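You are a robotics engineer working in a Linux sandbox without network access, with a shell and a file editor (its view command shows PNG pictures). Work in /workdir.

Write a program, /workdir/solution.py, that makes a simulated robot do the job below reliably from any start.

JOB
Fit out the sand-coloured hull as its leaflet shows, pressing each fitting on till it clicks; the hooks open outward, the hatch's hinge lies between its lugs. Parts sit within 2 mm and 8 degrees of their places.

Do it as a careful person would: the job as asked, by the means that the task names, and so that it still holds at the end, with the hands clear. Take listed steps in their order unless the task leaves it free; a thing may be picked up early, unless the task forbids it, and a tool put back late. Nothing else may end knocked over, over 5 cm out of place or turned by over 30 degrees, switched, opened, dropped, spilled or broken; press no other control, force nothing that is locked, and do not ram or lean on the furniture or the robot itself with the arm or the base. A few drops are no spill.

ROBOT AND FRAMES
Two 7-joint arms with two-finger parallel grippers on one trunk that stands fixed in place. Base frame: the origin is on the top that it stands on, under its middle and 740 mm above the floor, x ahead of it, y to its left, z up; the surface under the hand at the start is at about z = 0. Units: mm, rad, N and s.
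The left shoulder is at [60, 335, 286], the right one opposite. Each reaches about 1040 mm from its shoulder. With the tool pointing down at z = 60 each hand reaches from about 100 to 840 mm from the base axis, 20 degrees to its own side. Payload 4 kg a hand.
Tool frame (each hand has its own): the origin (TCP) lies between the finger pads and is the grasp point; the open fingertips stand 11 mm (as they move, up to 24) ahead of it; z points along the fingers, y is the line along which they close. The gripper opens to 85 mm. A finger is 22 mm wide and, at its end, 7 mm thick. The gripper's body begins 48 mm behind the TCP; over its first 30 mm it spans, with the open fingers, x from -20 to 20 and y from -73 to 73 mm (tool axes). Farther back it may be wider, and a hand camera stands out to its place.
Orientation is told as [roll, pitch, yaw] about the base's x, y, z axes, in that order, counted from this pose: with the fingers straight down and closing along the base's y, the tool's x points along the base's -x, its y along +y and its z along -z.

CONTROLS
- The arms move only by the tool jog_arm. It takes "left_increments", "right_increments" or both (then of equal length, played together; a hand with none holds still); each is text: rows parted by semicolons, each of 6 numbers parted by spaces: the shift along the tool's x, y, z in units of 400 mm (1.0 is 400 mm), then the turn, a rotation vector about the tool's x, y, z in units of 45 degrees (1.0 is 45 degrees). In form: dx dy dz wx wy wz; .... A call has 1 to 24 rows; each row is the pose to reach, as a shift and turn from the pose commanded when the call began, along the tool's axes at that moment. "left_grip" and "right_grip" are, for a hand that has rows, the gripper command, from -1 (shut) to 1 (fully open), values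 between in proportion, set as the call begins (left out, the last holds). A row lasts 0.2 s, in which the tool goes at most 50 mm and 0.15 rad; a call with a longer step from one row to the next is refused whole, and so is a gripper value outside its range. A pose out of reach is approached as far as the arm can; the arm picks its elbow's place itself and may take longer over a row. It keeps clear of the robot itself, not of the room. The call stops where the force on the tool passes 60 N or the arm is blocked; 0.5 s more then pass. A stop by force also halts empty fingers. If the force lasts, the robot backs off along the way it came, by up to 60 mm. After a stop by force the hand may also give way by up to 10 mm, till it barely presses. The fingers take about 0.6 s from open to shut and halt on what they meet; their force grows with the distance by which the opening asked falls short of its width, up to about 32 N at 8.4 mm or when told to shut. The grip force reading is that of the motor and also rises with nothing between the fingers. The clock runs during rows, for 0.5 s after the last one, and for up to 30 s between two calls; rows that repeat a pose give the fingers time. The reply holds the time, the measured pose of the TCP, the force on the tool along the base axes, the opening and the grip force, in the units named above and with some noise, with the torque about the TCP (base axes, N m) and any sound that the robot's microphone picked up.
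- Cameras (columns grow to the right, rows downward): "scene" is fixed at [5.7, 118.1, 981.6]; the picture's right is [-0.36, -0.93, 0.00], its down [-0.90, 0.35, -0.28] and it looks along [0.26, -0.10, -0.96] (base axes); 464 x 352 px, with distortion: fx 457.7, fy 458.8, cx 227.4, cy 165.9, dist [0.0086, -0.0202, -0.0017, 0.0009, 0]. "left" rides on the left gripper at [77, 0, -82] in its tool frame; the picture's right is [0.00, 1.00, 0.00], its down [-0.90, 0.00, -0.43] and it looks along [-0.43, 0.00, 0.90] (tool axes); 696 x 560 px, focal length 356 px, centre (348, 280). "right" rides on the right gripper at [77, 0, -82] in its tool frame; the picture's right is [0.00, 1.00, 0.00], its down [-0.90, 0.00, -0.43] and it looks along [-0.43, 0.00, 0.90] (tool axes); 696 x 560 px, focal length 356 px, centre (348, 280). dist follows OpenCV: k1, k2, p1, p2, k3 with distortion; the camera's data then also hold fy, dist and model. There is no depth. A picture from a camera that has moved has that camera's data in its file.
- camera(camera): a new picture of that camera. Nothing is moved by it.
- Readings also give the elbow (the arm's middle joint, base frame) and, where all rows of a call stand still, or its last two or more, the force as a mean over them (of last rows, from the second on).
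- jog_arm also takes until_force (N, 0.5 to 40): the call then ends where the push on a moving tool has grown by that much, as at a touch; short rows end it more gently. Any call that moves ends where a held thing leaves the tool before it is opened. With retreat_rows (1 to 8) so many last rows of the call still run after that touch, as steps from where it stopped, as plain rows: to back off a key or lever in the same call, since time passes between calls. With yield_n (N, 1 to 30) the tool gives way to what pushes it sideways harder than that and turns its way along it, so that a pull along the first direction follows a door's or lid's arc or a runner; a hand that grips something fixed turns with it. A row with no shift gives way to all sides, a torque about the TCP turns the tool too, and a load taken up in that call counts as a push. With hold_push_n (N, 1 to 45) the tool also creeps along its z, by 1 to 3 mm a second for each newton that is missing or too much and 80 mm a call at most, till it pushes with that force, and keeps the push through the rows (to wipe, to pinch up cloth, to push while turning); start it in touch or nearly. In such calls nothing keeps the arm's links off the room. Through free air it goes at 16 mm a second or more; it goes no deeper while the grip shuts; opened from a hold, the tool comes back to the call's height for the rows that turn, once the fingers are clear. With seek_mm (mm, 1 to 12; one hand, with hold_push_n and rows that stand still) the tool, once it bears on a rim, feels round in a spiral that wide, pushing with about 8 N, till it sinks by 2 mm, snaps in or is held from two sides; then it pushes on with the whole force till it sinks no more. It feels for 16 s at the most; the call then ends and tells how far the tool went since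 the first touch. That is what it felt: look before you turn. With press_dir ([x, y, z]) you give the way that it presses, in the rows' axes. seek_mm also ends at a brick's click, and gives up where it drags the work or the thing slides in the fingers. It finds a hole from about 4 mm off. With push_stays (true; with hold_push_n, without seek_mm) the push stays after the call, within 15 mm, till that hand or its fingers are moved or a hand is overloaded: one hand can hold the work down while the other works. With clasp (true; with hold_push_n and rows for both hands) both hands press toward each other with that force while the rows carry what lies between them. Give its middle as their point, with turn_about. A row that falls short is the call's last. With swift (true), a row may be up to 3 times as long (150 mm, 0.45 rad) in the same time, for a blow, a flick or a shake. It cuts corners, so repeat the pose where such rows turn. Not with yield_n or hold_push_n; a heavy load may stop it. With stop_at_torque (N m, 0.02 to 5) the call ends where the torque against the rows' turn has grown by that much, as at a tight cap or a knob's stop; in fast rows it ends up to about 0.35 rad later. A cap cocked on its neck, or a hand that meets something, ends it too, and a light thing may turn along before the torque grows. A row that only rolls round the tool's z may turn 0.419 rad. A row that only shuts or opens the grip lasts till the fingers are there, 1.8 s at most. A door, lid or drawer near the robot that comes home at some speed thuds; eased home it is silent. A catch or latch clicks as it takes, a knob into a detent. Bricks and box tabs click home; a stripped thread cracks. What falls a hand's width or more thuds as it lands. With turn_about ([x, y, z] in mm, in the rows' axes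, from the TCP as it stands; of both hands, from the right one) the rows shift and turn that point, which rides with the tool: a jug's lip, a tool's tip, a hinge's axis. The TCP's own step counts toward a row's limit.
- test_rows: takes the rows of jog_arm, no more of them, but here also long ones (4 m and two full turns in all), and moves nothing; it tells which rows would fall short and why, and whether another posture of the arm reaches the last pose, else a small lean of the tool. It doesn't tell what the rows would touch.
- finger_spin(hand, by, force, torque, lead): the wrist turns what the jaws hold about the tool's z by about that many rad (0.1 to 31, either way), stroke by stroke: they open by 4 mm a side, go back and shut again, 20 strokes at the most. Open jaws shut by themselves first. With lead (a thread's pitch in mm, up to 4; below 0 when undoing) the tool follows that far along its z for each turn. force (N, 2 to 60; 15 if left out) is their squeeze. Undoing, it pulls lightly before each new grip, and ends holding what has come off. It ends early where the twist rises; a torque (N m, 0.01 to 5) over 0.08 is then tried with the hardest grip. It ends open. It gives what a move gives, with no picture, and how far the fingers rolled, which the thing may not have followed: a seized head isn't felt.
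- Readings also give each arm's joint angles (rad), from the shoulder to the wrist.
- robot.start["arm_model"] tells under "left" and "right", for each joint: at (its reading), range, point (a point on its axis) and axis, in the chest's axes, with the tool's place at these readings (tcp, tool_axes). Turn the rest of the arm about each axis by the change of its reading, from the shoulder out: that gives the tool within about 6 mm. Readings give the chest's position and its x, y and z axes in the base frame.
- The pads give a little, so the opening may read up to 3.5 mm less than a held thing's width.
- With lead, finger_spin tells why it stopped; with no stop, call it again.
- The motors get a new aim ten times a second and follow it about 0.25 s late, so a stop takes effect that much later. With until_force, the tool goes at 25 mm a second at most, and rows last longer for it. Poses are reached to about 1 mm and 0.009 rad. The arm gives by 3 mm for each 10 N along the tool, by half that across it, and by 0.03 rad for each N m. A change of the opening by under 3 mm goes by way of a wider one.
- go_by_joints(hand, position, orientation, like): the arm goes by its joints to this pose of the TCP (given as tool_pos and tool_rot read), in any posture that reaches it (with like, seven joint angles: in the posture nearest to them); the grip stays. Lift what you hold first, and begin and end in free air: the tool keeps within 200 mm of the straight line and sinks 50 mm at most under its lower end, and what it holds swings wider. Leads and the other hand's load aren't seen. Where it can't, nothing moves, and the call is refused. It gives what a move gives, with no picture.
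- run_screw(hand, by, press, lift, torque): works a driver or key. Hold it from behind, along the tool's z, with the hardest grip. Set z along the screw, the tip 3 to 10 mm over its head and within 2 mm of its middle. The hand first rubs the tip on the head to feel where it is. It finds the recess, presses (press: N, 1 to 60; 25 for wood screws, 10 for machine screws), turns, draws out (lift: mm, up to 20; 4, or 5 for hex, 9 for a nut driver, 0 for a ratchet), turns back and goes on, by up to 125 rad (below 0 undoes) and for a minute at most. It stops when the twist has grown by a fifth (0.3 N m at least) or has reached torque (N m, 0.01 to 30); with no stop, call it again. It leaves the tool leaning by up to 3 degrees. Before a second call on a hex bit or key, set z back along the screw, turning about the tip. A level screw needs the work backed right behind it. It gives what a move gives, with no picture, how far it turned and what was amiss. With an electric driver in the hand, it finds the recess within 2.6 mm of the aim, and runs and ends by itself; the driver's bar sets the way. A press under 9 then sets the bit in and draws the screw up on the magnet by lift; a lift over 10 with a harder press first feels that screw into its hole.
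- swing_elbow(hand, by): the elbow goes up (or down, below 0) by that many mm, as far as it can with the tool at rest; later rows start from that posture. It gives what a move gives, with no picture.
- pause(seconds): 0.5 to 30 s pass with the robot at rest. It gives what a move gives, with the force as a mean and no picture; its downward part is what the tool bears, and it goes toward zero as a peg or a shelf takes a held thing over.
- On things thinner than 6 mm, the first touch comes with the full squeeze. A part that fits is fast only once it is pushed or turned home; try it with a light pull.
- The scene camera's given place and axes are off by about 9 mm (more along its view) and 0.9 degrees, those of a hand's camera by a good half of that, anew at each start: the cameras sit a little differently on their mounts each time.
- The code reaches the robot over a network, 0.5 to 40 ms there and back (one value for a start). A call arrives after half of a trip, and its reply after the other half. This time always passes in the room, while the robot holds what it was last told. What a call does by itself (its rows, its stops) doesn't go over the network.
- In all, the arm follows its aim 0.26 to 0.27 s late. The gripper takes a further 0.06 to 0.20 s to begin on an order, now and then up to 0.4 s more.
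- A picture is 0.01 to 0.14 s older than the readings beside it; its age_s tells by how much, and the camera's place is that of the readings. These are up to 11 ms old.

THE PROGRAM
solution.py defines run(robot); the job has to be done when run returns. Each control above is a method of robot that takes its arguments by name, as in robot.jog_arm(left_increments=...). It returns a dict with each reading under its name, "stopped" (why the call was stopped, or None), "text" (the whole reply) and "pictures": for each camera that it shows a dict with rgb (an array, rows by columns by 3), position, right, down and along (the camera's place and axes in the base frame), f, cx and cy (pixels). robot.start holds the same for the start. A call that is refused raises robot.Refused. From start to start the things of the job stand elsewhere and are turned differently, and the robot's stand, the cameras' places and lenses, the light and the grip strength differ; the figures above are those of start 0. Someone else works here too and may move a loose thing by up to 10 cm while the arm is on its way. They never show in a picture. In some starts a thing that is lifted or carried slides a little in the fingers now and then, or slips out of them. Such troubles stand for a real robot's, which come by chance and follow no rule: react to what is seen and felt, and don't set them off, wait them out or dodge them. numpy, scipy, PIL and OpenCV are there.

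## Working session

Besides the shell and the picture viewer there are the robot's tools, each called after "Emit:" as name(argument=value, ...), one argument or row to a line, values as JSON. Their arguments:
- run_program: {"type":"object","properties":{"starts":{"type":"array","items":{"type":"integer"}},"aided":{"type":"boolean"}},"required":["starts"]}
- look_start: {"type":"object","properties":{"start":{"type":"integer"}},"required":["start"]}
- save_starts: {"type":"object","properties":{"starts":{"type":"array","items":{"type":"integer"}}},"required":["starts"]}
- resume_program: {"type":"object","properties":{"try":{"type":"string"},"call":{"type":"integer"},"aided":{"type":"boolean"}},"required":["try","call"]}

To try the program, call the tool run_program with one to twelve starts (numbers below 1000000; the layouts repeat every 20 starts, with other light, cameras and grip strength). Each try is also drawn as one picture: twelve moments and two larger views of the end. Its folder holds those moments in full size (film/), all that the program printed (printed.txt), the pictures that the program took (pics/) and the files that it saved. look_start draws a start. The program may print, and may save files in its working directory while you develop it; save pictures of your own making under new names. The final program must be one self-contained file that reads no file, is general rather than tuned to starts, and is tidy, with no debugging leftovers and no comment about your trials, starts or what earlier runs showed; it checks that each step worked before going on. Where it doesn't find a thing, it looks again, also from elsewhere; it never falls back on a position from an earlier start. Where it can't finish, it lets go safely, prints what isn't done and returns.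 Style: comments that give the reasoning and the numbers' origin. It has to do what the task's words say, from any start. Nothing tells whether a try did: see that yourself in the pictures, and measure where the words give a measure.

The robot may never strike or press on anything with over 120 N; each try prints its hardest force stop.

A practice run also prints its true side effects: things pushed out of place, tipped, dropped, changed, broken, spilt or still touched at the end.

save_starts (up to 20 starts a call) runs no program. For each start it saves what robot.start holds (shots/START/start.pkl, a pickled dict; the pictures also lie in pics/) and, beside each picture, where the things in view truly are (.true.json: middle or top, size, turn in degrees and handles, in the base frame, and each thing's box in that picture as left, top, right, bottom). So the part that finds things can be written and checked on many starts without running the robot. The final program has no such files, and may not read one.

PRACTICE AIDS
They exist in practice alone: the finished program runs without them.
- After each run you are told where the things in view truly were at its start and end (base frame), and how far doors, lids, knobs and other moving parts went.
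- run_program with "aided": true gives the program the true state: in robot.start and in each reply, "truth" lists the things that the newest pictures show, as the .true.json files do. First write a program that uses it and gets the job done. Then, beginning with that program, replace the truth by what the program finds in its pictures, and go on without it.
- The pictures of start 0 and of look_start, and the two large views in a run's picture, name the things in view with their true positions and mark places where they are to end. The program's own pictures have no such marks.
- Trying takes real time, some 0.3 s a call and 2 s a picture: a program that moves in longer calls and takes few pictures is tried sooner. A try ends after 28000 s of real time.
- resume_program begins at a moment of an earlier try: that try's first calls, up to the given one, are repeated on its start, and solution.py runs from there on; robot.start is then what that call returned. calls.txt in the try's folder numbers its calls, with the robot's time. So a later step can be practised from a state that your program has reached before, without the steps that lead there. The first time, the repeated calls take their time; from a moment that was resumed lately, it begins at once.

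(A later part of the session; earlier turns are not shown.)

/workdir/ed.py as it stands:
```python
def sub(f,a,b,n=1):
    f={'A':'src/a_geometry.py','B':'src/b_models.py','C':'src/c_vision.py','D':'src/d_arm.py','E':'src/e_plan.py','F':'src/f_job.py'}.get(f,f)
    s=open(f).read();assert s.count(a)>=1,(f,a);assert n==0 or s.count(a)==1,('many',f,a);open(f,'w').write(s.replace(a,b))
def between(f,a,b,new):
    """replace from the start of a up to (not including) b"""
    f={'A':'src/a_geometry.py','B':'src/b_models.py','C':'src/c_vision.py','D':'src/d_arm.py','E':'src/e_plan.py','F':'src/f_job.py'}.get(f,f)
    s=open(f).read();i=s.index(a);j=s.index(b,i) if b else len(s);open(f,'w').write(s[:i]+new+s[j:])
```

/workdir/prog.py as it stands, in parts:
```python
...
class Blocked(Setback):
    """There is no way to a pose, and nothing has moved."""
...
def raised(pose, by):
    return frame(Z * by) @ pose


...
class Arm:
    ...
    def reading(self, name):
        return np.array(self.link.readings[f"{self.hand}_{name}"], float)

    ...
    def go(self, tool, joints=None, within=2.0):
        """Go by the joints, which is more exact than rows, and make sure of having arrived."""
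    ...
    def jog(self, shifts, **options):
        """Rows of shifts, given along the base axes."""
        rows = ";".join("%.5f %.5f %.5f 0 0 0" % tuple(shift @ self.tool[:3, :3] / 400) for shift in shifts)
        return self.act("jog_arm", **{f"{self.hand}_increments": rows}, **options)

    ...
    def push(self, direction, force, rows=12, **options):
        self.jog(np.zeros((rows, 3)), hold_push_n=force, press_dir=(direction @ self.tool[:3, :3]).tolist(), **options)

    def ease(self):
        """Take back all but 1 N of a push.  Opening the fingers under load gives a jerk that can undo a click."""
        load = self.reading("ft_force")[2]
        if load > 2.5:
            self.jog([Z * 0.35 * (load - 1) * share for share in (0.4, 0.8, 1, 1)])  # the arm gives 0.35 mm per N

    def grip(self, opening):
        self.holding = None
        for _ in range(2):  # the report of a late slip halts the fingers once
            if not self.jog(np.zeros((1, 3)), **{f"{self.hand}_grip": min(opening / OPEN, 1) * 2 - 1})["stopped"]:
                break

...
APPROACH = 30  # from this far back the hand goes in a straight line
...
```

Emit:
resume_program(
  try="018_start5",
  call=424,
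  aided=true,
)

```text
start 5: the program ran to its end; ended at 842 s after 89 calls; force stops 0; side effects: none; picture: runs/022_start5/film.png
truly, at the start (base frame, mm): large mud flap middle [255.0, 323.0, 27.0], turned -86.0 degrees; large mud flap middle [257.0, 287.0, 27.0], turned -86.0 degrees; large mud flap middle [260.0, 251.0, 27.0], turned -86.0 degrees; large mud flap middle [263.0, 215.0, 27.0], turned -86.0 degrees; large tow hook middle [278.0, 78.0, 19.0], turned 88.0 degrees; large tow hook middle [302.0, 140.0, 13.0], turned 6.0 degrees; large spare wheel middle [160.0, 227.0, 7.0], turned -22.0 degrees; large armour plate middle [172.0, -50.0, 5.0], turned 25.0 degrees; large hatch cover middle [289.0, -109.0, 6.0], turned -123.0 degrees; large stowage box middle [251.0, -40.0, 11.0], turned -92.0 degrees; large sand-coloured hull middle [415.0, 65.0, 36.0], turned -90.0 degrees; leaflet middle [618.0, 69.0, 133.0], turned -95.0 degrees; fittings rack middle [261.0, 233.0, 8.0], turned -86.0 degrees; road wheel middle [409.0, -268.0, 10.0], turned -90.0 degrees; road wheel middle [337.0, -268.0, 10.0], turned -90.0 degrees; toothed drive wheel middle [481.0, -268.0, 10.0], turned -90.0 degrees
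truly, at the end (base frame, mm): large mud flap middle [255.0, 323.0, 27.0], turned -86.0 degrees; large mud flap middle [257.0, 287.0, 27.0], turned -86.0 degrees; large mud flap middle [260.0, 251.0, 27.0], turned -86.0 degrees; large mud flap middle [468.0, -97.0, 35.0], turned 90.0 degrees; large tow hook middle [432.0, -98.0, 43.0], turned -90.0 degrees; large tow hook middle [400.0, -98.0, 43.0], turned -90.0 degrees; large spare wheel middle [416.0, -60.0, 59.0], turned -93.0 degrees; large armour plate middle [415.0, 40.0, 57.0], turned 90.0 degrees; large hatch cover middle [415.0, 127.0, 58.0], turned -90.0 degrees; large stowage box middle [414.0, 222.0, 41.0], turned -90.0 degrees; large sand-coloured hull middle [415.0, 65.0, 36.0], turned -90.0 degrees; toothed drive wheel middle [481.0, -268.0, 10.0], turned -90.0 degrees; road wheel middle [409.0, -268.0, 10.0], turned -90.0 degrees; leaflet middle [618.0, 69.0, 133.0], turned -95.0 degrees; road wheel middle [337.0, -268.0, 10.0], turned -90.0 degrees; idler wheel middle [481.0, -340.0, 10.0], turned -90.0 degrees
(0, 0) a push[-1.9  1.6  6.6] z0.8['snap'] | open[ 0.1 -0.7 -0.5] z0.7['pop']
(0, 0) b grip[ 0.1 -1.3 -0.1] z0.9['snap'] push[-2.1  1.9  5.9] z0.9 | ease[0.3 0.3 0.3] z0.9 open[-0.3 -0.6  0. ] z0.8
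(0, 0) c push[-1.6  1.7  5.6] z0.9 | open[-0.1  0.5 -0.6] z-3.1['pop']
(0, 0) f grip[ 0.  -0.6 -0.6] z0.9['snap'] push[-1.4  1.6  5.8] z0.9 | yield[ 0.8 -0.4  0.3] z0.9['pop'] open[-0.1  0.2  0.5] z0.7
(0, 0) g grip[ 0.7 -0.3  0.1] z0.8['snap'] push[-1.5  0.6  5. ] z0.7 | soft[ 0.3 -0.4 -0.1] z0.7['pop'] open[-0.4  0.5 -0.2] z0.6
(0.6, -1.5) a grip[-0.7 -0.1 -0.3] z0.4['snap'] push[-2.1 -0.2  5.4] z0.4 | open[0.1 0.1 0.4] z0.3['pop']
(0.6, -1.5) b grip[-0.2 -0.5 -0.3] z0.8['snap'] push[-1.4  2.7  5.5] z0.8 | ease[-0.8 -0.2 -0.2] z0.8 open[0.8 0.  0.7] z0.7
(0.6, -1.5) c push[-2.   2.1  7.7] z0.7 | open[-0.4  0.7  0. ] z-3.1['pop']
(0.6, -1.5) f grip[ 0.2 -1.  -0.3] z0.9['snap'] push[-1.8  1.7  4.6] z0.9 | yield[ 0.6 -1.3  1.1] z0.9 open[-0.3 -0.9  0.1] z0.7
(0.6, -1.5) g push[-1.3  1.5  5.1] z0.9 | soft[ 0.  -0.4  0.2] z0.9['pop'] open[-0.5 -0.4  0.4] z0.8
6 0 press[0.5 1.3 6.6] z19.2['snap'] tip 52.8[([468.0, -97.0, 35.0], 0), ([415.0, 66.0, 36.0], 0)] off[0.5 0.4 0.5] z33.4
12 0 press[-1.4  4.9 10.8] z19.0 tip 52.6[([468.0, -97.0, 35.0], 0), ([415.0, 65.0, 36.0], 0)] off[-0.1  0.6 -0.2] z33.8
12 1 press[-1.2  3.8 12. ] z19.0 tip 52.6[([468.0, -97.0, 35.0], 0), ([415.0, 65.0, 36.0], 0)] off[-0.3 -0.7 -1. ] z33.5['pop']
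9 0 press[-1.6  1.7  8.2] z19.1['snap'] tip 52.7[([468.0, -97.0, 35.0], 0), ([415.0, 65.0, 36.0], 0)] off[0.1 0.3 0.6] z33.2
12 0 press[-2.9  2.7 12. ] z19.1 tip 52.7[([468.0, -97.0, 35.0], 0), ([415.0, 65.0, 36.0], 0)] off[ 0.   0.8 -0.2] z32.9
```

```bash
cd /workdir; cat > p1.py <<'EOF'
from ed import *
between('D','    def ease(self)','    def grip(self','''    def ease(self):
        """Take back a push step by step.  Opening the fingers under load gives a jerk that can undo a click."""
        for _ in range(8):
            load = self.reading("ft_force")[2]
            if load < 1.2:  # twice the sensor's noise
                break
            self.jog([Z * max(0.2 * load, 0.8) * share for share in (0.5, 1, 1, 1)])  # the arm gives 0.3 mm per N

''')
between('F','''                    arm.go(tool)
                    arm.push(-Z, 12)''','''        raise Blocked("the fingers cannot get at its top")''','''                    for force in (6, 12, 8, 8):  # again if it stays silent at first, or springs back
                        before = len(self.link.sounds)
                        arm.go(tool)
                        arm.push(-Z, force)
                        arm.go(raised(tool, APPROACH))
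                        if self.link.sounds[before:][-1:] != ["pop"] and (self.link.sounds[before:] or force > 10):
                            break
                    return
''')
EOF
python3 p1.py; sed -n '/^\[128[0-9]\]/,/^\[1445\]/p' runs/021_start2/trace.txt | grep -v "study\|==" | cut -c1-200 | head -40
```

```text
[1280]    measure 301 w 21.9 m 0.84 a 0.98 [-0.82  0.07 -0.69 -0.06 -1.88  0.01] err [ 0.  -0.1  1.6] yaw 120/120 tilt 6/4 hull [0. 0.]
[1288]    measure 302 w 21.9 m 0.64 a 0.89 [-0.11  0.01  0.05  0.   -0.11  0.01] err [ 0.3 -0.3  0.9] yaw 90/90 tilt 0/2 hull [0.72 0.11]
[1291]    push 6 {} foot [-51.73 153.07  22.2 ] F [0.  2.3 4.4]
[1294]    measure 303 w 21.9 m 0.47 a 0.81 [ 0.16 -0.02  0.32  0.02  0.7   0.01] err [-0.1  0.4  1.4] yaw 90/90 tilt 1/2 hull [-0.15  0.26]
[1298]    push 6 {} foot [-51.57 152.66  22.39] F [-0.3 -0.5  5.5]
[1301]    measure 304 w 21.9 m 0.39 a 0.80 [-0.04 -0.04  0.08  0.03  0.02  0.02] err [0.  0.3 0.9] yaw 90/90 tilt 0/1 hull [0.47 0.01]
[1303]    push 6 {} foot [-51.61 152.83  22.31] F [-0.8  1.5  5.5]
[1304]    >> jog_arm the left tool went since the first touch: [-0.3, 1.5, -2.3]
[1304]    >> jog_arm stopped in row 2 (left hand): it sank and bears again, or is held from two sides; the commanded pose is now the measured one
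[1304]    push 10 {'rows': 2, 'seek_mm': 3} foot [-51.94 153.72  19.92] F [ 0.1 -0.2 -0.1]
[1305]    push 14 {} foot [-51.82 153.54  19.52] F [-2.   0.8 13.8]
[1307] XX attempt Setback it lies askew in the fingers
[1315]    measure 306 w 21.9 m 0.84 a 0.98 [-1.11  0.11 -0.26 -0.14 -3.09  0.05] err [-0.  -0.5  1.2] yaw 150/150 tilt 3/2 hull [0. 0.]
[1317]    >> jog_arm stopped in row 1 (left hand): the force on the tool changed by as much as was asked; the commanded pose now lies on the row's line, as far along as the tool got
[1329]     + mud flap [225.7  29.6  18.7] err [-0.3  0.6 -0.3] yaw 150/150 tilt 0/0
[1329] plan 0.7s right seat w 22.0 tip [ 7.4  0.  14.8] tilt 10/10 cam [-0.  -1.  -0.2] spare 14 8 cost 0.00 0.07 q3 0.0 0.0
[1334]    pickview 310 m 0.92 a 0.95
[1342]    measure 311 w 22.1 m 0.86 a 0.99 [-0.75  0.25 -0.52 -0.11 -1.48  0.01] err [-1.1 -0.  -0.1] yaw 150/150 tilt 2/0 hull [0. 0.]
[1350]    measure 312 w 22.1 m 0.62 a 0.84 [ 1.08 -0.05  0.2   0.15  2.56 -0.19] err [-0.6  0.9 -0.5] yaw 90/90 tilt 3/2 hull [0. 0.]
[1353] XX attempt Setback the right arm was stopped on its way
[1361]    measure 313 w 22.1 m 0.86 a 0.98 [-1.06  0.07 -0.26  0.01 -2.54 -0.02] err [ 0.5 -0.  -0.3] yaw -60/-60 tilt 2/1 hull [0. 0.]
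[1363]    >> jog_arm stopped in row 1 (right hand): the force on the tool changed by as much as was asked; the commanded pose now lies on the row's line, as far along as the tool got
[1375]     + mud flap [224.1  31.3  18.7] err [ 0.1  0.3 -0.3] yaw 120/-60 tilt 0/0
[1375] plan 0.5s right seat w 22.0 tip [-0.8  0.  18.2] tilt 10/10 cam [-0.  -1.  -0.2] spare 14 4 cost 0.00 0.21 q3 0.0 0.0
[1379]    pickview 317 m 0.91 a 0.92
[1387]    measure 318 w 21.9 m 0.86 a 0.97 [-0.92  0.29  0.04 -0.24 -1.63 -0.01] err [ 0.7 -1.3 -0.1] yaw 120/-60 tilt 2/0 hull [0. 0.]
[1395]    measure 319 w 21.9 m 0.63 a 0.78 [ 0.46  0.11  0.23 -0.02  1.29 -0.15] err [-0.3  0.4 -0.6] yaw -90/90 tilt 2/2 hull [0. 0.]
[1398] XX attempt Setback the right arm was stopped on its way
[1406]    measure 320 w 21.9 m 0.84 a 0.99 [-0.6  -0.08 -0.03  0.13 -1.33 -0.06] err [-0.6  0.4 -0.4] yaw -90/90 tilt 1/1 hull [0. 0.]
[1408]    >> jog_arm stopped in row 1 (right hand): the force on the tool changed by as much as was asked; the commanded pose now lies on the row's line, as far along as the tool got
[1420]     + mud flap [225.   28.9  18.5] err [ 0.  -0.1 -0.5] yaw 90/90 tilt 0/0
[1420] plan 0.5s right seat w 22.0 tip [ 6.9  0.  17.8] tilt 10/10 cam [-0.  -1.  -0.2] spare 14 8 cost 0.00 0.07 q3 0.0 0.0
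[1425]    pickview 324 m 0.93 a 0.95
[1432]    measure 325 w 22.1 m 0.87 a 0.98 [-0.74  0.31 -0.11 -0.22 -1.43  0.14] err [-0.6  0.4 -0.3] yaw 90/90 tilt 2/0 hull [0. 0.]
[1440]    measure 326 w 22.1 m 0.55 a 0.82 [-0.23  0.03 -0.07  0.01 -0.53 -0.05] err [-0.6  1.2  0.1] yaw 90/90 tilt 0/2 hull [0. 0.]
[1443] XX attempt Setback the right arm was stopped on its way
[1451]    measure 327 w 22.1 m 0.87 a 0.98 [ 0.29 -0.01  0.09  0.03  0.62  0.04] err [0.8 0.8 0.1] yaw 30/30 tilt 0/2 hull [0. 0.]
[1453]    >> jog_arm stopped in row 1 (right hand): the force on the tool changed by as much as was asked; the commanded pose now lies on the row's line, as far along as the tool got
[1465]     + mud flap [224.   29.3  18.6] err [ 0.   0.3 -0.4] yaw 30/30 tilt 0/0
[1465] plan 0.3s left seat w 22.0 tip [-1.   0.  16.7] tilt 10/10 cam [-0.   1.  -0.2] spare 14 4 cost 0.00 0.21 q3 0.0 0.0
```

```bash
cd /workdir; ls; cat build.sh; wc -l src/*; cat src/a_geometry.py src/b_models.py
```

```text
ba.py
build.sh
dev.py
dims.py
e1.py
e2.py
e3.py
e4.py
ed.py
eng.py
force.py
harness.py
hullfit.py
kin.py
lib0.py
m1.py
m2.py
mont.py
only_survey.py
ortho.py
p1.py
pics
prog.py
rr.sh
runs
s2.py
s3.py
shots
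sim.py
solution.py
src
start0
t1.py
t2.py
t3.py
t4.py
t5.py
t6.py
t7.py
t8.py
t9.py
v
#!/bin/bash
# build.sh [harness files...]: concatenates the program (and dev harness) into solution.py
cat src/[a-f]_*.py > prog.py
cat prog.py "$@" > solution.py
  193 src/a_geometry.py
  175 src/b_models.py
  412 src/c_vision.py
  275 src/d_arm.py
  149 src/e_plan.py
  531 src/f_job.py
 1735 total
"""Fit out the sand-coloured hull as its leaflet shows.

Everything is modelled as a few convex solids.  The same solids are matched to
the hand cameras' pictures to find poses, and are kept clear of when grasps and
paths are planned.  Each fitting goes round one loop until it is seen on its
place and was heard to click: look, pick up, measure it in the fingers, press
it on, look again.  A fitting that lies badly, was moved or fell is simply met
again by the next look.

Units are mm, rad, N and s.  A pose is a 4 x 4 matrix.
"""
import contextlib
import functools
import itertools
import re
from dataclasses import dataclass

import cv2
import numpy as np
from scipy import ndimage
from scipy.spatial import ConvexHull
from scipy.spatial.transform import Rotation

# ------------------------------------------------------------------- geometry

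X, Y, Z = np.eye(3)
DEG = np.pi / 180
norm = np.linalg.norm
inverse = np.linalg.inv


def unit(v):
    return v / (norm(v, axis=-1, keepdims=True) + 1e-12)


def ramp(value, zero, one):
    """A soft threshold: 0 at `zero`, rising to 1 at `one`."""
    return np.clip((value - zero) / (one - zero), 0, 1)


def turn(vector):
    return Rotation.from_rotvec(vector).as_matrix()


def frame(position=(0, 0, 0), axes=np.eye(3)):
    pose = np.eye(4)
    pose[:3, :3], pose[:3, 3] = axes, position
    return pose


def apply(pose, points):
    return np.asarray(points, float) @ pose[:3, :3].T + pose[:3, 3]


def nudged(pose, step):
    """The pose shifted by step[:3] and turned about its own origin by step[3:]."""
    return frame(pose[:3, 3] + step[:3], turn(step[3:]) @ pose[:3, :3])


def difference(pose, origin):
    """The step that `nudged` needs to get from `origin` to `pose`."""
    spin = Rotation.from_matrix(pose[:3, :3] @ origin[:3, :3].T).as_rotvec()
    return np.r_[pose[:3, 3] - origin[:3, 3], spin]


def aligned(a, b):
    """The smallest rotation that lays direction a on direction b."""
    return Rotation.align_vectors([b], [a])[0].as_matrix()


def grid(*axes):
    return np.stack(np.meshgrid(*axes, indexing="ij"), -1).reshape(-1, len(axes)).astype(float)


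def box(x0, x1, y0, y1, z0, z1):
    return grid([x0, x1], [y0, y1], [z0, z1])


def block(x, y, half_x, half_y, z0, z1):
    return box(x - half_x, x + half_x, y - half_y, y + half_y, z0, z1)


def filled(corners, step):
    """Points that fill the bounding box of some corners, at most `step` apart."""
    spans = zip(corners.min(0), corners.max(0))
    return grid(*[np.linspace(a, b, int(np.ceil((b - a) / step)) + 1) for a, b in spans])


def prism(x0, x1, profile):
    """A (y, z) profile drawn out along x."""
    return np.array([[x, y, z] for x in (x0, x1) for y, z in profile], float)


def turned(x, y, *rings):
    """An upright round body from (radius, height) rings."""
    a = np.arange(32) * np.pi / 16
    return np.vstack([np.c_[x + r * np.cos(a), y + r * np.sin(a), np.full(32, z)] for r, z in rings])


class Solid:
    """A convex piece of something, with its colour."""

    def __init__(self, colour, corners, planes=None):
        if planes is None:
            planes = np.unique(ConvexHull(corners).equations.round(6), axis=0)
        self.colour, self.corners, self.planes = colour, corners, planes
        self.low, self.high = corners.min(0), corners.max(0)
        self.ball = (*(self.low + self.high) / 2, norm(self.high - self.low) / 2)

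    def moved(self, pose):
        normals = self.planes[:, :3] @ pose[:3, :3].T
        planes = np.c_[normals, self.planes[:, 3] - normals @ pose[:3, 3]]
        return Solid(self.colour, apply(pose, self.corners), planes)

    def distance(self, points):
        """Signed distance; beside an edge it comes out a little short, the safe side."""
        return (points @ self.planes[:, :3].T + self.planes[:, 3]).max(1)


def cast(solids, eye, rays):
    """How far each unit ray runs from the eye, and which solid it meets (-1: none)."""
    reach, met = np.full(len(rays), np.inf), np.full(len(rays), -1)
    spheres = np.reshape([solid.ball for solid in solids], (-1, 4)) - [*eye, 0]
    tangent = (spheres[:, :3] ** 2).sum(1) - spheres[:, 3] ** 2
    grazed = spheres[:, :3] @ rays.T > np.where(tangent > 0, np.sqrt(abs(tangent)), -np.inf)[:, None]
    for i in np.flatnonzero(grazed.any(1)):  # only rays through a solid's bounding sphere need its planes
        near, planes = np.flatnonzero(grazed[i]), solids[i].planes
        slope = planes[:, :3] @ rays[near].T + 1e-12
        t = -(planes[:, :3] @ eye + planes[:, 3])[:, None] / slope
        enter, leave = np.where(slope < 0, t, -np.inf).max(0), np.where(slope > 0, t, np.inf).min(0)
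        hit = (enter > 0) & (enter < leave) & (enter < reach[near])
        reach[near[hit]], met[near[hit]] = enter[hit], i
    return reach, met


class Obstacles:
    """Solids to keep clear of."""

    def __init__(self, solids):
        self.solids = solids
        self.low, self.high = np.array([s.low for s in solids]), np.array([s.high for s in solids])

    def gap(self, balls, enough=25.0):
        """The least distance of balls (x, y, z, radius) from the solids, up to `enough`."""
        centres, radii = balls[:, :3], balls[:, 3]
        low, high = (centres - radii[:, None]).min(0), (centres + radii[:, None]).max(0)
        apart = np.maximum(self.low - high, low - self.high).max(1)
        for i in np.argsort(apart):
            if apart[i] >= enough:
                break
            enough = min(enough, (self.solids[i].distance(centres) - radii).min())
        return enough


def balls(points, radius=0.0):
    return np.c_[points, np.broadcast_to(radius, len(points))]


def carried(pose, cloud):
    return np.c_[apply(pose, cloud[:, :3]), cloud[:, 3]]


class Shape:
    """Solids that make up one thing, with points 1 mm apart on their edges.

    Only the edges of `traced` are true enough to measure by; `bulk` just hides
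    things and stands in the way.
    """

    def __init__(self, traced, bulk=()):
        self.solids = [Solid(colour, corners) for colour, corners in (*traced, *bulk)]
        self.corners = np.vstack([s.corners for s in self.solids])
        self.middle = (self.corners.min(0) + self.corners.max(0)) / 2
        self.radius = norm(self.corners - self.middle, axis=1).max()
        rows = []
        for index, (_, corners) in enumerate(traced):
            hull = ConvexHull(corners)
            normals = hull.equations[:, :3]
            for i, j in itertools.product(range(len(normals)), range(3)):
                other = hull.neighbors[i, j]
                if other > i and normals[i] @ normals[other] < 0.9999:
                    a, b = corners[np.delete(hull.simplices[i], j)]
                    count = max(1, round(norm(b - a)))
                    rows += [[*(a + (b - a) * (k + 0.5) / count), *(b - a), *normals[i], *normals[other], index]
                             for k in range(count)]
        rows = np.array(rows).reshape(-1, 13)
        self.spots, self.along, self.face1, self.face2 = np.split(rows[:, :12], 4, axis=1)
        self.owner = rows[:, 12].astype(int)

    def at(self, pose):
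        return [solid.moved(pose) for solid in self.solids]


# ------------------------------------------------------- the kit and its bench
# All sizes are measured on the things themselves, from close pictures.


def hull_shape():
    """The hull on its cradle.  Origin: on the table under its middle; y runs to the box end."""
    traced = [("sand", prism(-42.69, 42.69, [(-130.7, 45.4), (-107.9, 51.5), (132.2, 51.5), (135.4, 45.7)])),
              ("sand", box(-21.74, 21.74, 130, 169.06, 12, 30.7))]  # the deck, and the box's shelf
    bulk = [("dark", box(-42, 42, -146, -128, 12, 42)), ("sand", box(-42, 42, -120, 138, 12, 41)),
            ("sand", box(-42, 42, -153, -145, 12, 20)), ("sand", turned(0, -124.62, (10, 44), (10, 52))),
            ("sand", box(-23, 23, -51, 3, 50, 52.5)), ("sand", turned(0, 57.5, (20, 50), (20, 52.5))),
            ("metal", box(-76, 76, -190, 184, 0, 8))]
    track = [(-147.6, 22), (-147.6, 35), (-137, 48.5), (-98, 63.5), (98, 63.5), (134, 48.5), (144, 36), (144, 22),
             (130, 8), (-130, 8)]
    for s in (-1, 1):
        traced += [("sand", block(16 * s, -160.05, 7.84, 7.84, 14, 32.5))]  # hook socket
        traced += [("sand", block(52 * s, y, 11.32, 6.24, 12, 23.4)) for y in (-161.6, 152.6)]  # flap sockets
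        bulk += [("dark", prism(44.8 * s, 61 * s, track)), ("sand", box(5.2 * s, 9.5 * s, 78, 88, 51, 58)),
                 ("sand", box(44 * s, 60 * s, -155, -146, 12, 22)), ("sand", box(44 * s, 60 * s, 138, 148, 12, 20)),
                 ("sand", box(25 * s, 38 * s, -152, -144, 20, 36)), ("sand", box(25 * s, 30 * s, 136, 143, 20, 36))]
        bulk += [("white", block(67 * s, y, 4, 15, 8, 16)) for y in (-88, 85)]  # the cradle's stops
        bulk += [("white", block(52 * s, y, 8, 4, 8, 16)) for y in (-173, 171)]
    for x, y, foot, top in ((0, -124.62, 52, 61.6), (0, -38.53, 52.75, 59.6), (0, -10.5, 52.75, 59.6),
                            (0, 57.51, 52.9, 59.65), (11, 157.57, 30.7, 37.5), (-11, 157.57, 30.7, 37.5)):
        traced += [("pin", turned(x, y, (2.9, foot), (2.9, top - 1.6), (1.75, top)))]
    return Shape(traced, bulk)


def hook_shape():
    """Peg, flange, shank and the bend in six pieces; it opens toward +x."""
    solids = [("dark", block(0, 0, 4, 4, 0, 8)), ("red", box(-6, 7.8, -5.85, 5.85, 8, 10.5)),
              ("red", box(-6, 0, -4, 4, 10.5, 27.5))]
    for start in np.linspace(np.pi, -15 * DEG, 7)[:-1]:
        arc = [(r, start - part * 32.5 * DEG) for r in (4.5, 10.5) for part in (0, 0.5, 1)]
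        solids += [("red", np.array([[4.5 + r * np.cos(a), y, 27.5 + r * np.sin(a)] for r, a in arc for y in (-4, 4)]))]
    return Shape(solids)


class Kind:
    """One kind of fitting.  Its origin is under its foot, with z up as it sits on the hull.

    pinches: (closing direction, width, a point for each mm2 midway between the faces gripped)
    stands:  the directions that may point down when it is set on the table
    twins:   how many turns about z leave it looking the same
    flips:   (axis, count) of the turns that leave only its outline much the same
    marks:   what tells those apart: (spot, its normal, step to plain ground, +1 if dark or -1 if plain)
    entry:   how far above its seat it first meets the pin or socket
    """

    def __init__(self, name, colours, shape, pinches, stands, twins, flips, entry, marks=()):
        self.name, self.colours, self.shape, self.pinches = name, colours, shape, pinches
        self.stands, self.entry, self.marks = stands, entry, marks
        self.twins = [frame(axes=turn(Z * 2 * np.pi * i / twins)) for i in range(twins)]
        rolls = [turn(flips[0] * 2 * np.pi * i / flips[1]) for i in range(flips[1])]
        self.flips = [frame(shape.middle - axes @ shape.middle, axes) for axes in rolls]
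        self.cloud = balls(shape.spots[::3])

    def lying(self, down):
        """Its pose on the table with this direction down and its middle over the origin."""
        axes = aligned(down, -Z)
        return frame(-axes @ self.shape.middle * [1, 1, 0] + Z * (self.shape.corners @ unit(down)).max(), axes)


def patch(*bounds):
    return filled(box(*bounds), 1.0)


def across(angles, width, height):
    """Pinches across a round body."""
    return [(turn(Z * a * DEG) @ Y, width, patch(-1.5, 1.5, 0, 0, 0, height) @ turn(Z * a * DEG).T) for a in angles]


def squarely(x, y, z):
    """The three pinches of a block of this size."""
    return [(Y, y, patch(-x / 2, x / 2, 0, 0, 0, z)), (X, x, patch(0, 0, -y / 2, y / 2, 0, z)),
            (Z, z, patch(-x / 2, x / 2, -y / 2, y / 2, z / 2, z / 2))]


def holes(*places):
    return [((x, y, 1.5), -Z, 6.5 * X, 1) for x, y in places]


def straps():
    """The box's two straps run over its lid and end 2 mm short of its underside."""
    spots = [((s * 11, z), s * X, 1 if z > 2 else -1) for s in (-1, 1) for z in (0.8, 6, 12, 20.5)]
    spots += [((x, 22), Z, 1) for x in (-10, -5, 5, 10)] + [((x, 0), -Z, -1) for x in (-9.5, -6, 6, 9.5)]
    return [((x, y, z), normal, 4.5 * Y, dark) for (x, z), normal, dark in spots for y in (-11, 11)]


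ANY_FACE = [-Z, X, -X, Y, -Y, Z]
PLATE = Kind("armour plate", ("green", "dark"), Shape([("green", block(0, 0, 25.9, 21.9, 0, 9))]),
             squarely(52, 44, 9), ANY_FACE, twins=2, flips=(X, 2), entry=8, marks=holes((14, 0), (-14, 0)))
HATCH = Kind("hatch cover", ("green", "dark"),
             Shape([("green", turned(0, 0, (18, 0), (18, 9), (8, 11))), ("green", box(-27.7, -17, -4.7, 4.7, 0.2, 8.8))]),
             across((0, 25, -25, 45, -45), 36, 9) + [(Z, 11, patch(-6, 6, -6, 6, 5.5, 5.5))],
             [-Z, -X, Z], twins=1, flips=(X, 2), entry=8, marks=holes((0, 0)))
WHEEL = Kind("spare wheel", ("green", "dark"),
             Shape([("green", turned(0, 0, (14, 0), (15, 1.2), (15, 12.3), (14.2, 13)))],
                   [("green", turned(0, 0, (4.5, 12), (4.5, 14)))]),
             across(range(0, 180, 30), 30, 13) + [(Z, 14, patch(-3, 3, -3, 3, 7, 7))],
             [-Z, X, Y, Z], twins=12, flips=(X, 2), entry=10, marks=holes((0, 0)))
BOX = Kind("stowage box", ("green", "dark"), Shape([("green", block(0, 0, 10.9, 19.9, 0, 22))]),
           squarely(22, 40, 22), ANY_FACE, twins=2, flips=(Y, 4), entry=8, marks=straps())
HOOK = Kind("tow hook", ("red", "dark"), hook_shape(),
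            [(Y, 8, np.vstack([patch(-6, 0, 0, 0, 12, 31), patch(-2, 11, 0, 0, 32, 37)])),
             (X, 21, patch(4.5, 4.5, -4, 4, 25, 30)), (Z, 38, patch(2, 5, -4, 4, 19, 19))],
            [-Z, -X, Y + 0.07 * Z, -Y + 0.07 * Z],  # on its side, the flange props it up by 4 degrees
            twins=1, flips=(X, 1), entry=9)
FLAP = Kind("mud flap", ("dark",),
            Shape([("dark", block(0, 0, 2.15, 10.9, 7.5, 37)), ("dark", block(0, 0, 2.2, 7.5, 0.2, 7.5))]),
            [(Y, 22, patch(-2, 2, 0, 0, 8, 37)), (X, 4.6, patch(0, 0, -11, 11, 8, 37)),
             (Z, 37, patch(-2, 2, -7, 7, 18.5, 18.5))], [-Z, X, -X], twins=2, flips=(X, 2), entry=8)
KINDS = (PLATE, HATCH, WHEEL, BOX, HOOK, FLAP)

# The leaflet's steps in their order, with each seat in the hull's frame.  The
# quarter turn puts the hatch's hinge toward its lugs and the hooks' mouths outward.
STEPS = [(kind, frame(place, turn(-Z * np.pi / 2))) for kind, place in (
    (PLATE, (0, -24.52, 52)), (HATCH, (0, 57.51, 52)), (WHEEL, (0, -124.62, 52)), (BOX, (0, 157.57, 30)),
    (HOOK, (16, -160.05, 24)), (HOOK, (-16, -160.05, 24)),
    (FLAP, (52, -161.6, 16)), (FLAP, (-52, -161.6, 16)), (FLAP, (52, 152.6, 16)), (FLAP, (-52, 152.6, 16)))]

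HULL = hull_shape()
RACK = Shape([("white", block(0, 0, 23.9, 110, 4.7, 5))],  # its shaded sides look like the table
             [("metal", block(0, 0, 23.8, 109.9, 0, 4.7))] +
             [("white", block(0, y, 11.3, 7.8, 5, 15)) for y in range(-90, 91, 36)])

# Generous bounds, in the hull's frame, of what shares the bench and must be left
# alone: the leaflet leaning back behind the cradle, the other kit's loose wheels,
# the other kit itself, and the wall beyond the box end.
NEIGHBOURS = Shape([], [
    ("any", np.array([[x, y, z] for x, z in ((80, 0), (255, 275), (500, 275), (500, 0)) for y in (-310, 310)], float)),
    ("any", box(-176, 92, -431, -308, 0, 24)), ("any", box(130, 500, -900, -300, 0, 300)),
    ("any", box(-250, 500, -900, -450, 0, 170)), ("any", box(-900, 600, 380, 500, 0, 1500))])

# In the base frame: the table top, the trunk with its foot plate, and the arms' columns.  The table is
# set a little low, since the fingertips must come right down to it for a flap that lies flat.
TABLE = Solid("table", box(-300, 1000, -900, 1000, -50, -0.8))
TRUNK = [Solid("any", turned(0, 0, (47, 0), (47, 1000))), Solid("any", box(0, 66, -28, 28, 70, 110))]
COLUMNS = {hand: Solid("any", turned(60, y, (58, 0), (58, 330))) for hand, y in (("left", 330), ("right", -330))}


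def tip_lead(opening):
    """How far the fingertips stand ahead of the TCP; the linkage swings them forward as it shuts."""
    return np.interp(opening, [0, 13, 30, 51, 68, 85], [24.1, 24.1, 23.6, 20.8, 16.8, 11])


def finger_solids(opening):
    """What the hand's own camera sees of it, in the tool frame."""
    half, tip = opening / 2, tip_lead(opening)
    solids = [box(-22, 22, -45, 45, -100, -47)]
    for s in (-1, 1):
        solids += [box(-11, 11, s * half, s * (half + 7), tip - 38, tip),
                   box(-8, 8, s * (half + 7), s * (half + 14), tip - 45, tip - 6),
                   np.vstack([box(-19, 19, s * half, s * (half + 32), tip - 55, tip - 39),
                              box(-19, 19, s * 8, s * (half + 36), -70, -60)])]
    return [Solid("finger", corners) for corners in solids]


# The hand as balls, in the tool frame.  One finger is given from its pad's face and tip.
FINGER = np.vstack([balls(grid(np.linspace(-11, 11, 7), [0, 7], [0, -3.5, -7, -11, -16, -22, -29, -37])),
                    balls(grid(np.linspace(-11, 11, 7), [3.5], [0])),
                    balls(grid([-7, -2.3, 2.3, 7], [13], [-6.5, -11, -16, -22, -29, -37])),
                    balls(grid([-11, 0, 11], [8, 16, 25], [-49, -60]), 8)])
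PALM = np.vstack([balls(grid([0], np.linspace(-52, 52, 7), [-69, -85]), 22),  # the body
                  balls(grid([0], [0], [-105, -135]), 46),
                  balls(grid([70, 81, 92], [-7, 7], [-91, -110]), 11),  # the camera
                  balls(grid([-43], [-12, 12], [-96, -112]), 15),
                  balls(grid([60], [-36, 0, 36], [-155]), 28)])  # the wrist's module


def hand_cloud(opening):
    finger = FINGER + [0, opening / 2, tip_lead(opening), 0]
    return np.vstack([finger, finger * [1, -1, 1, 1], PALM])
```

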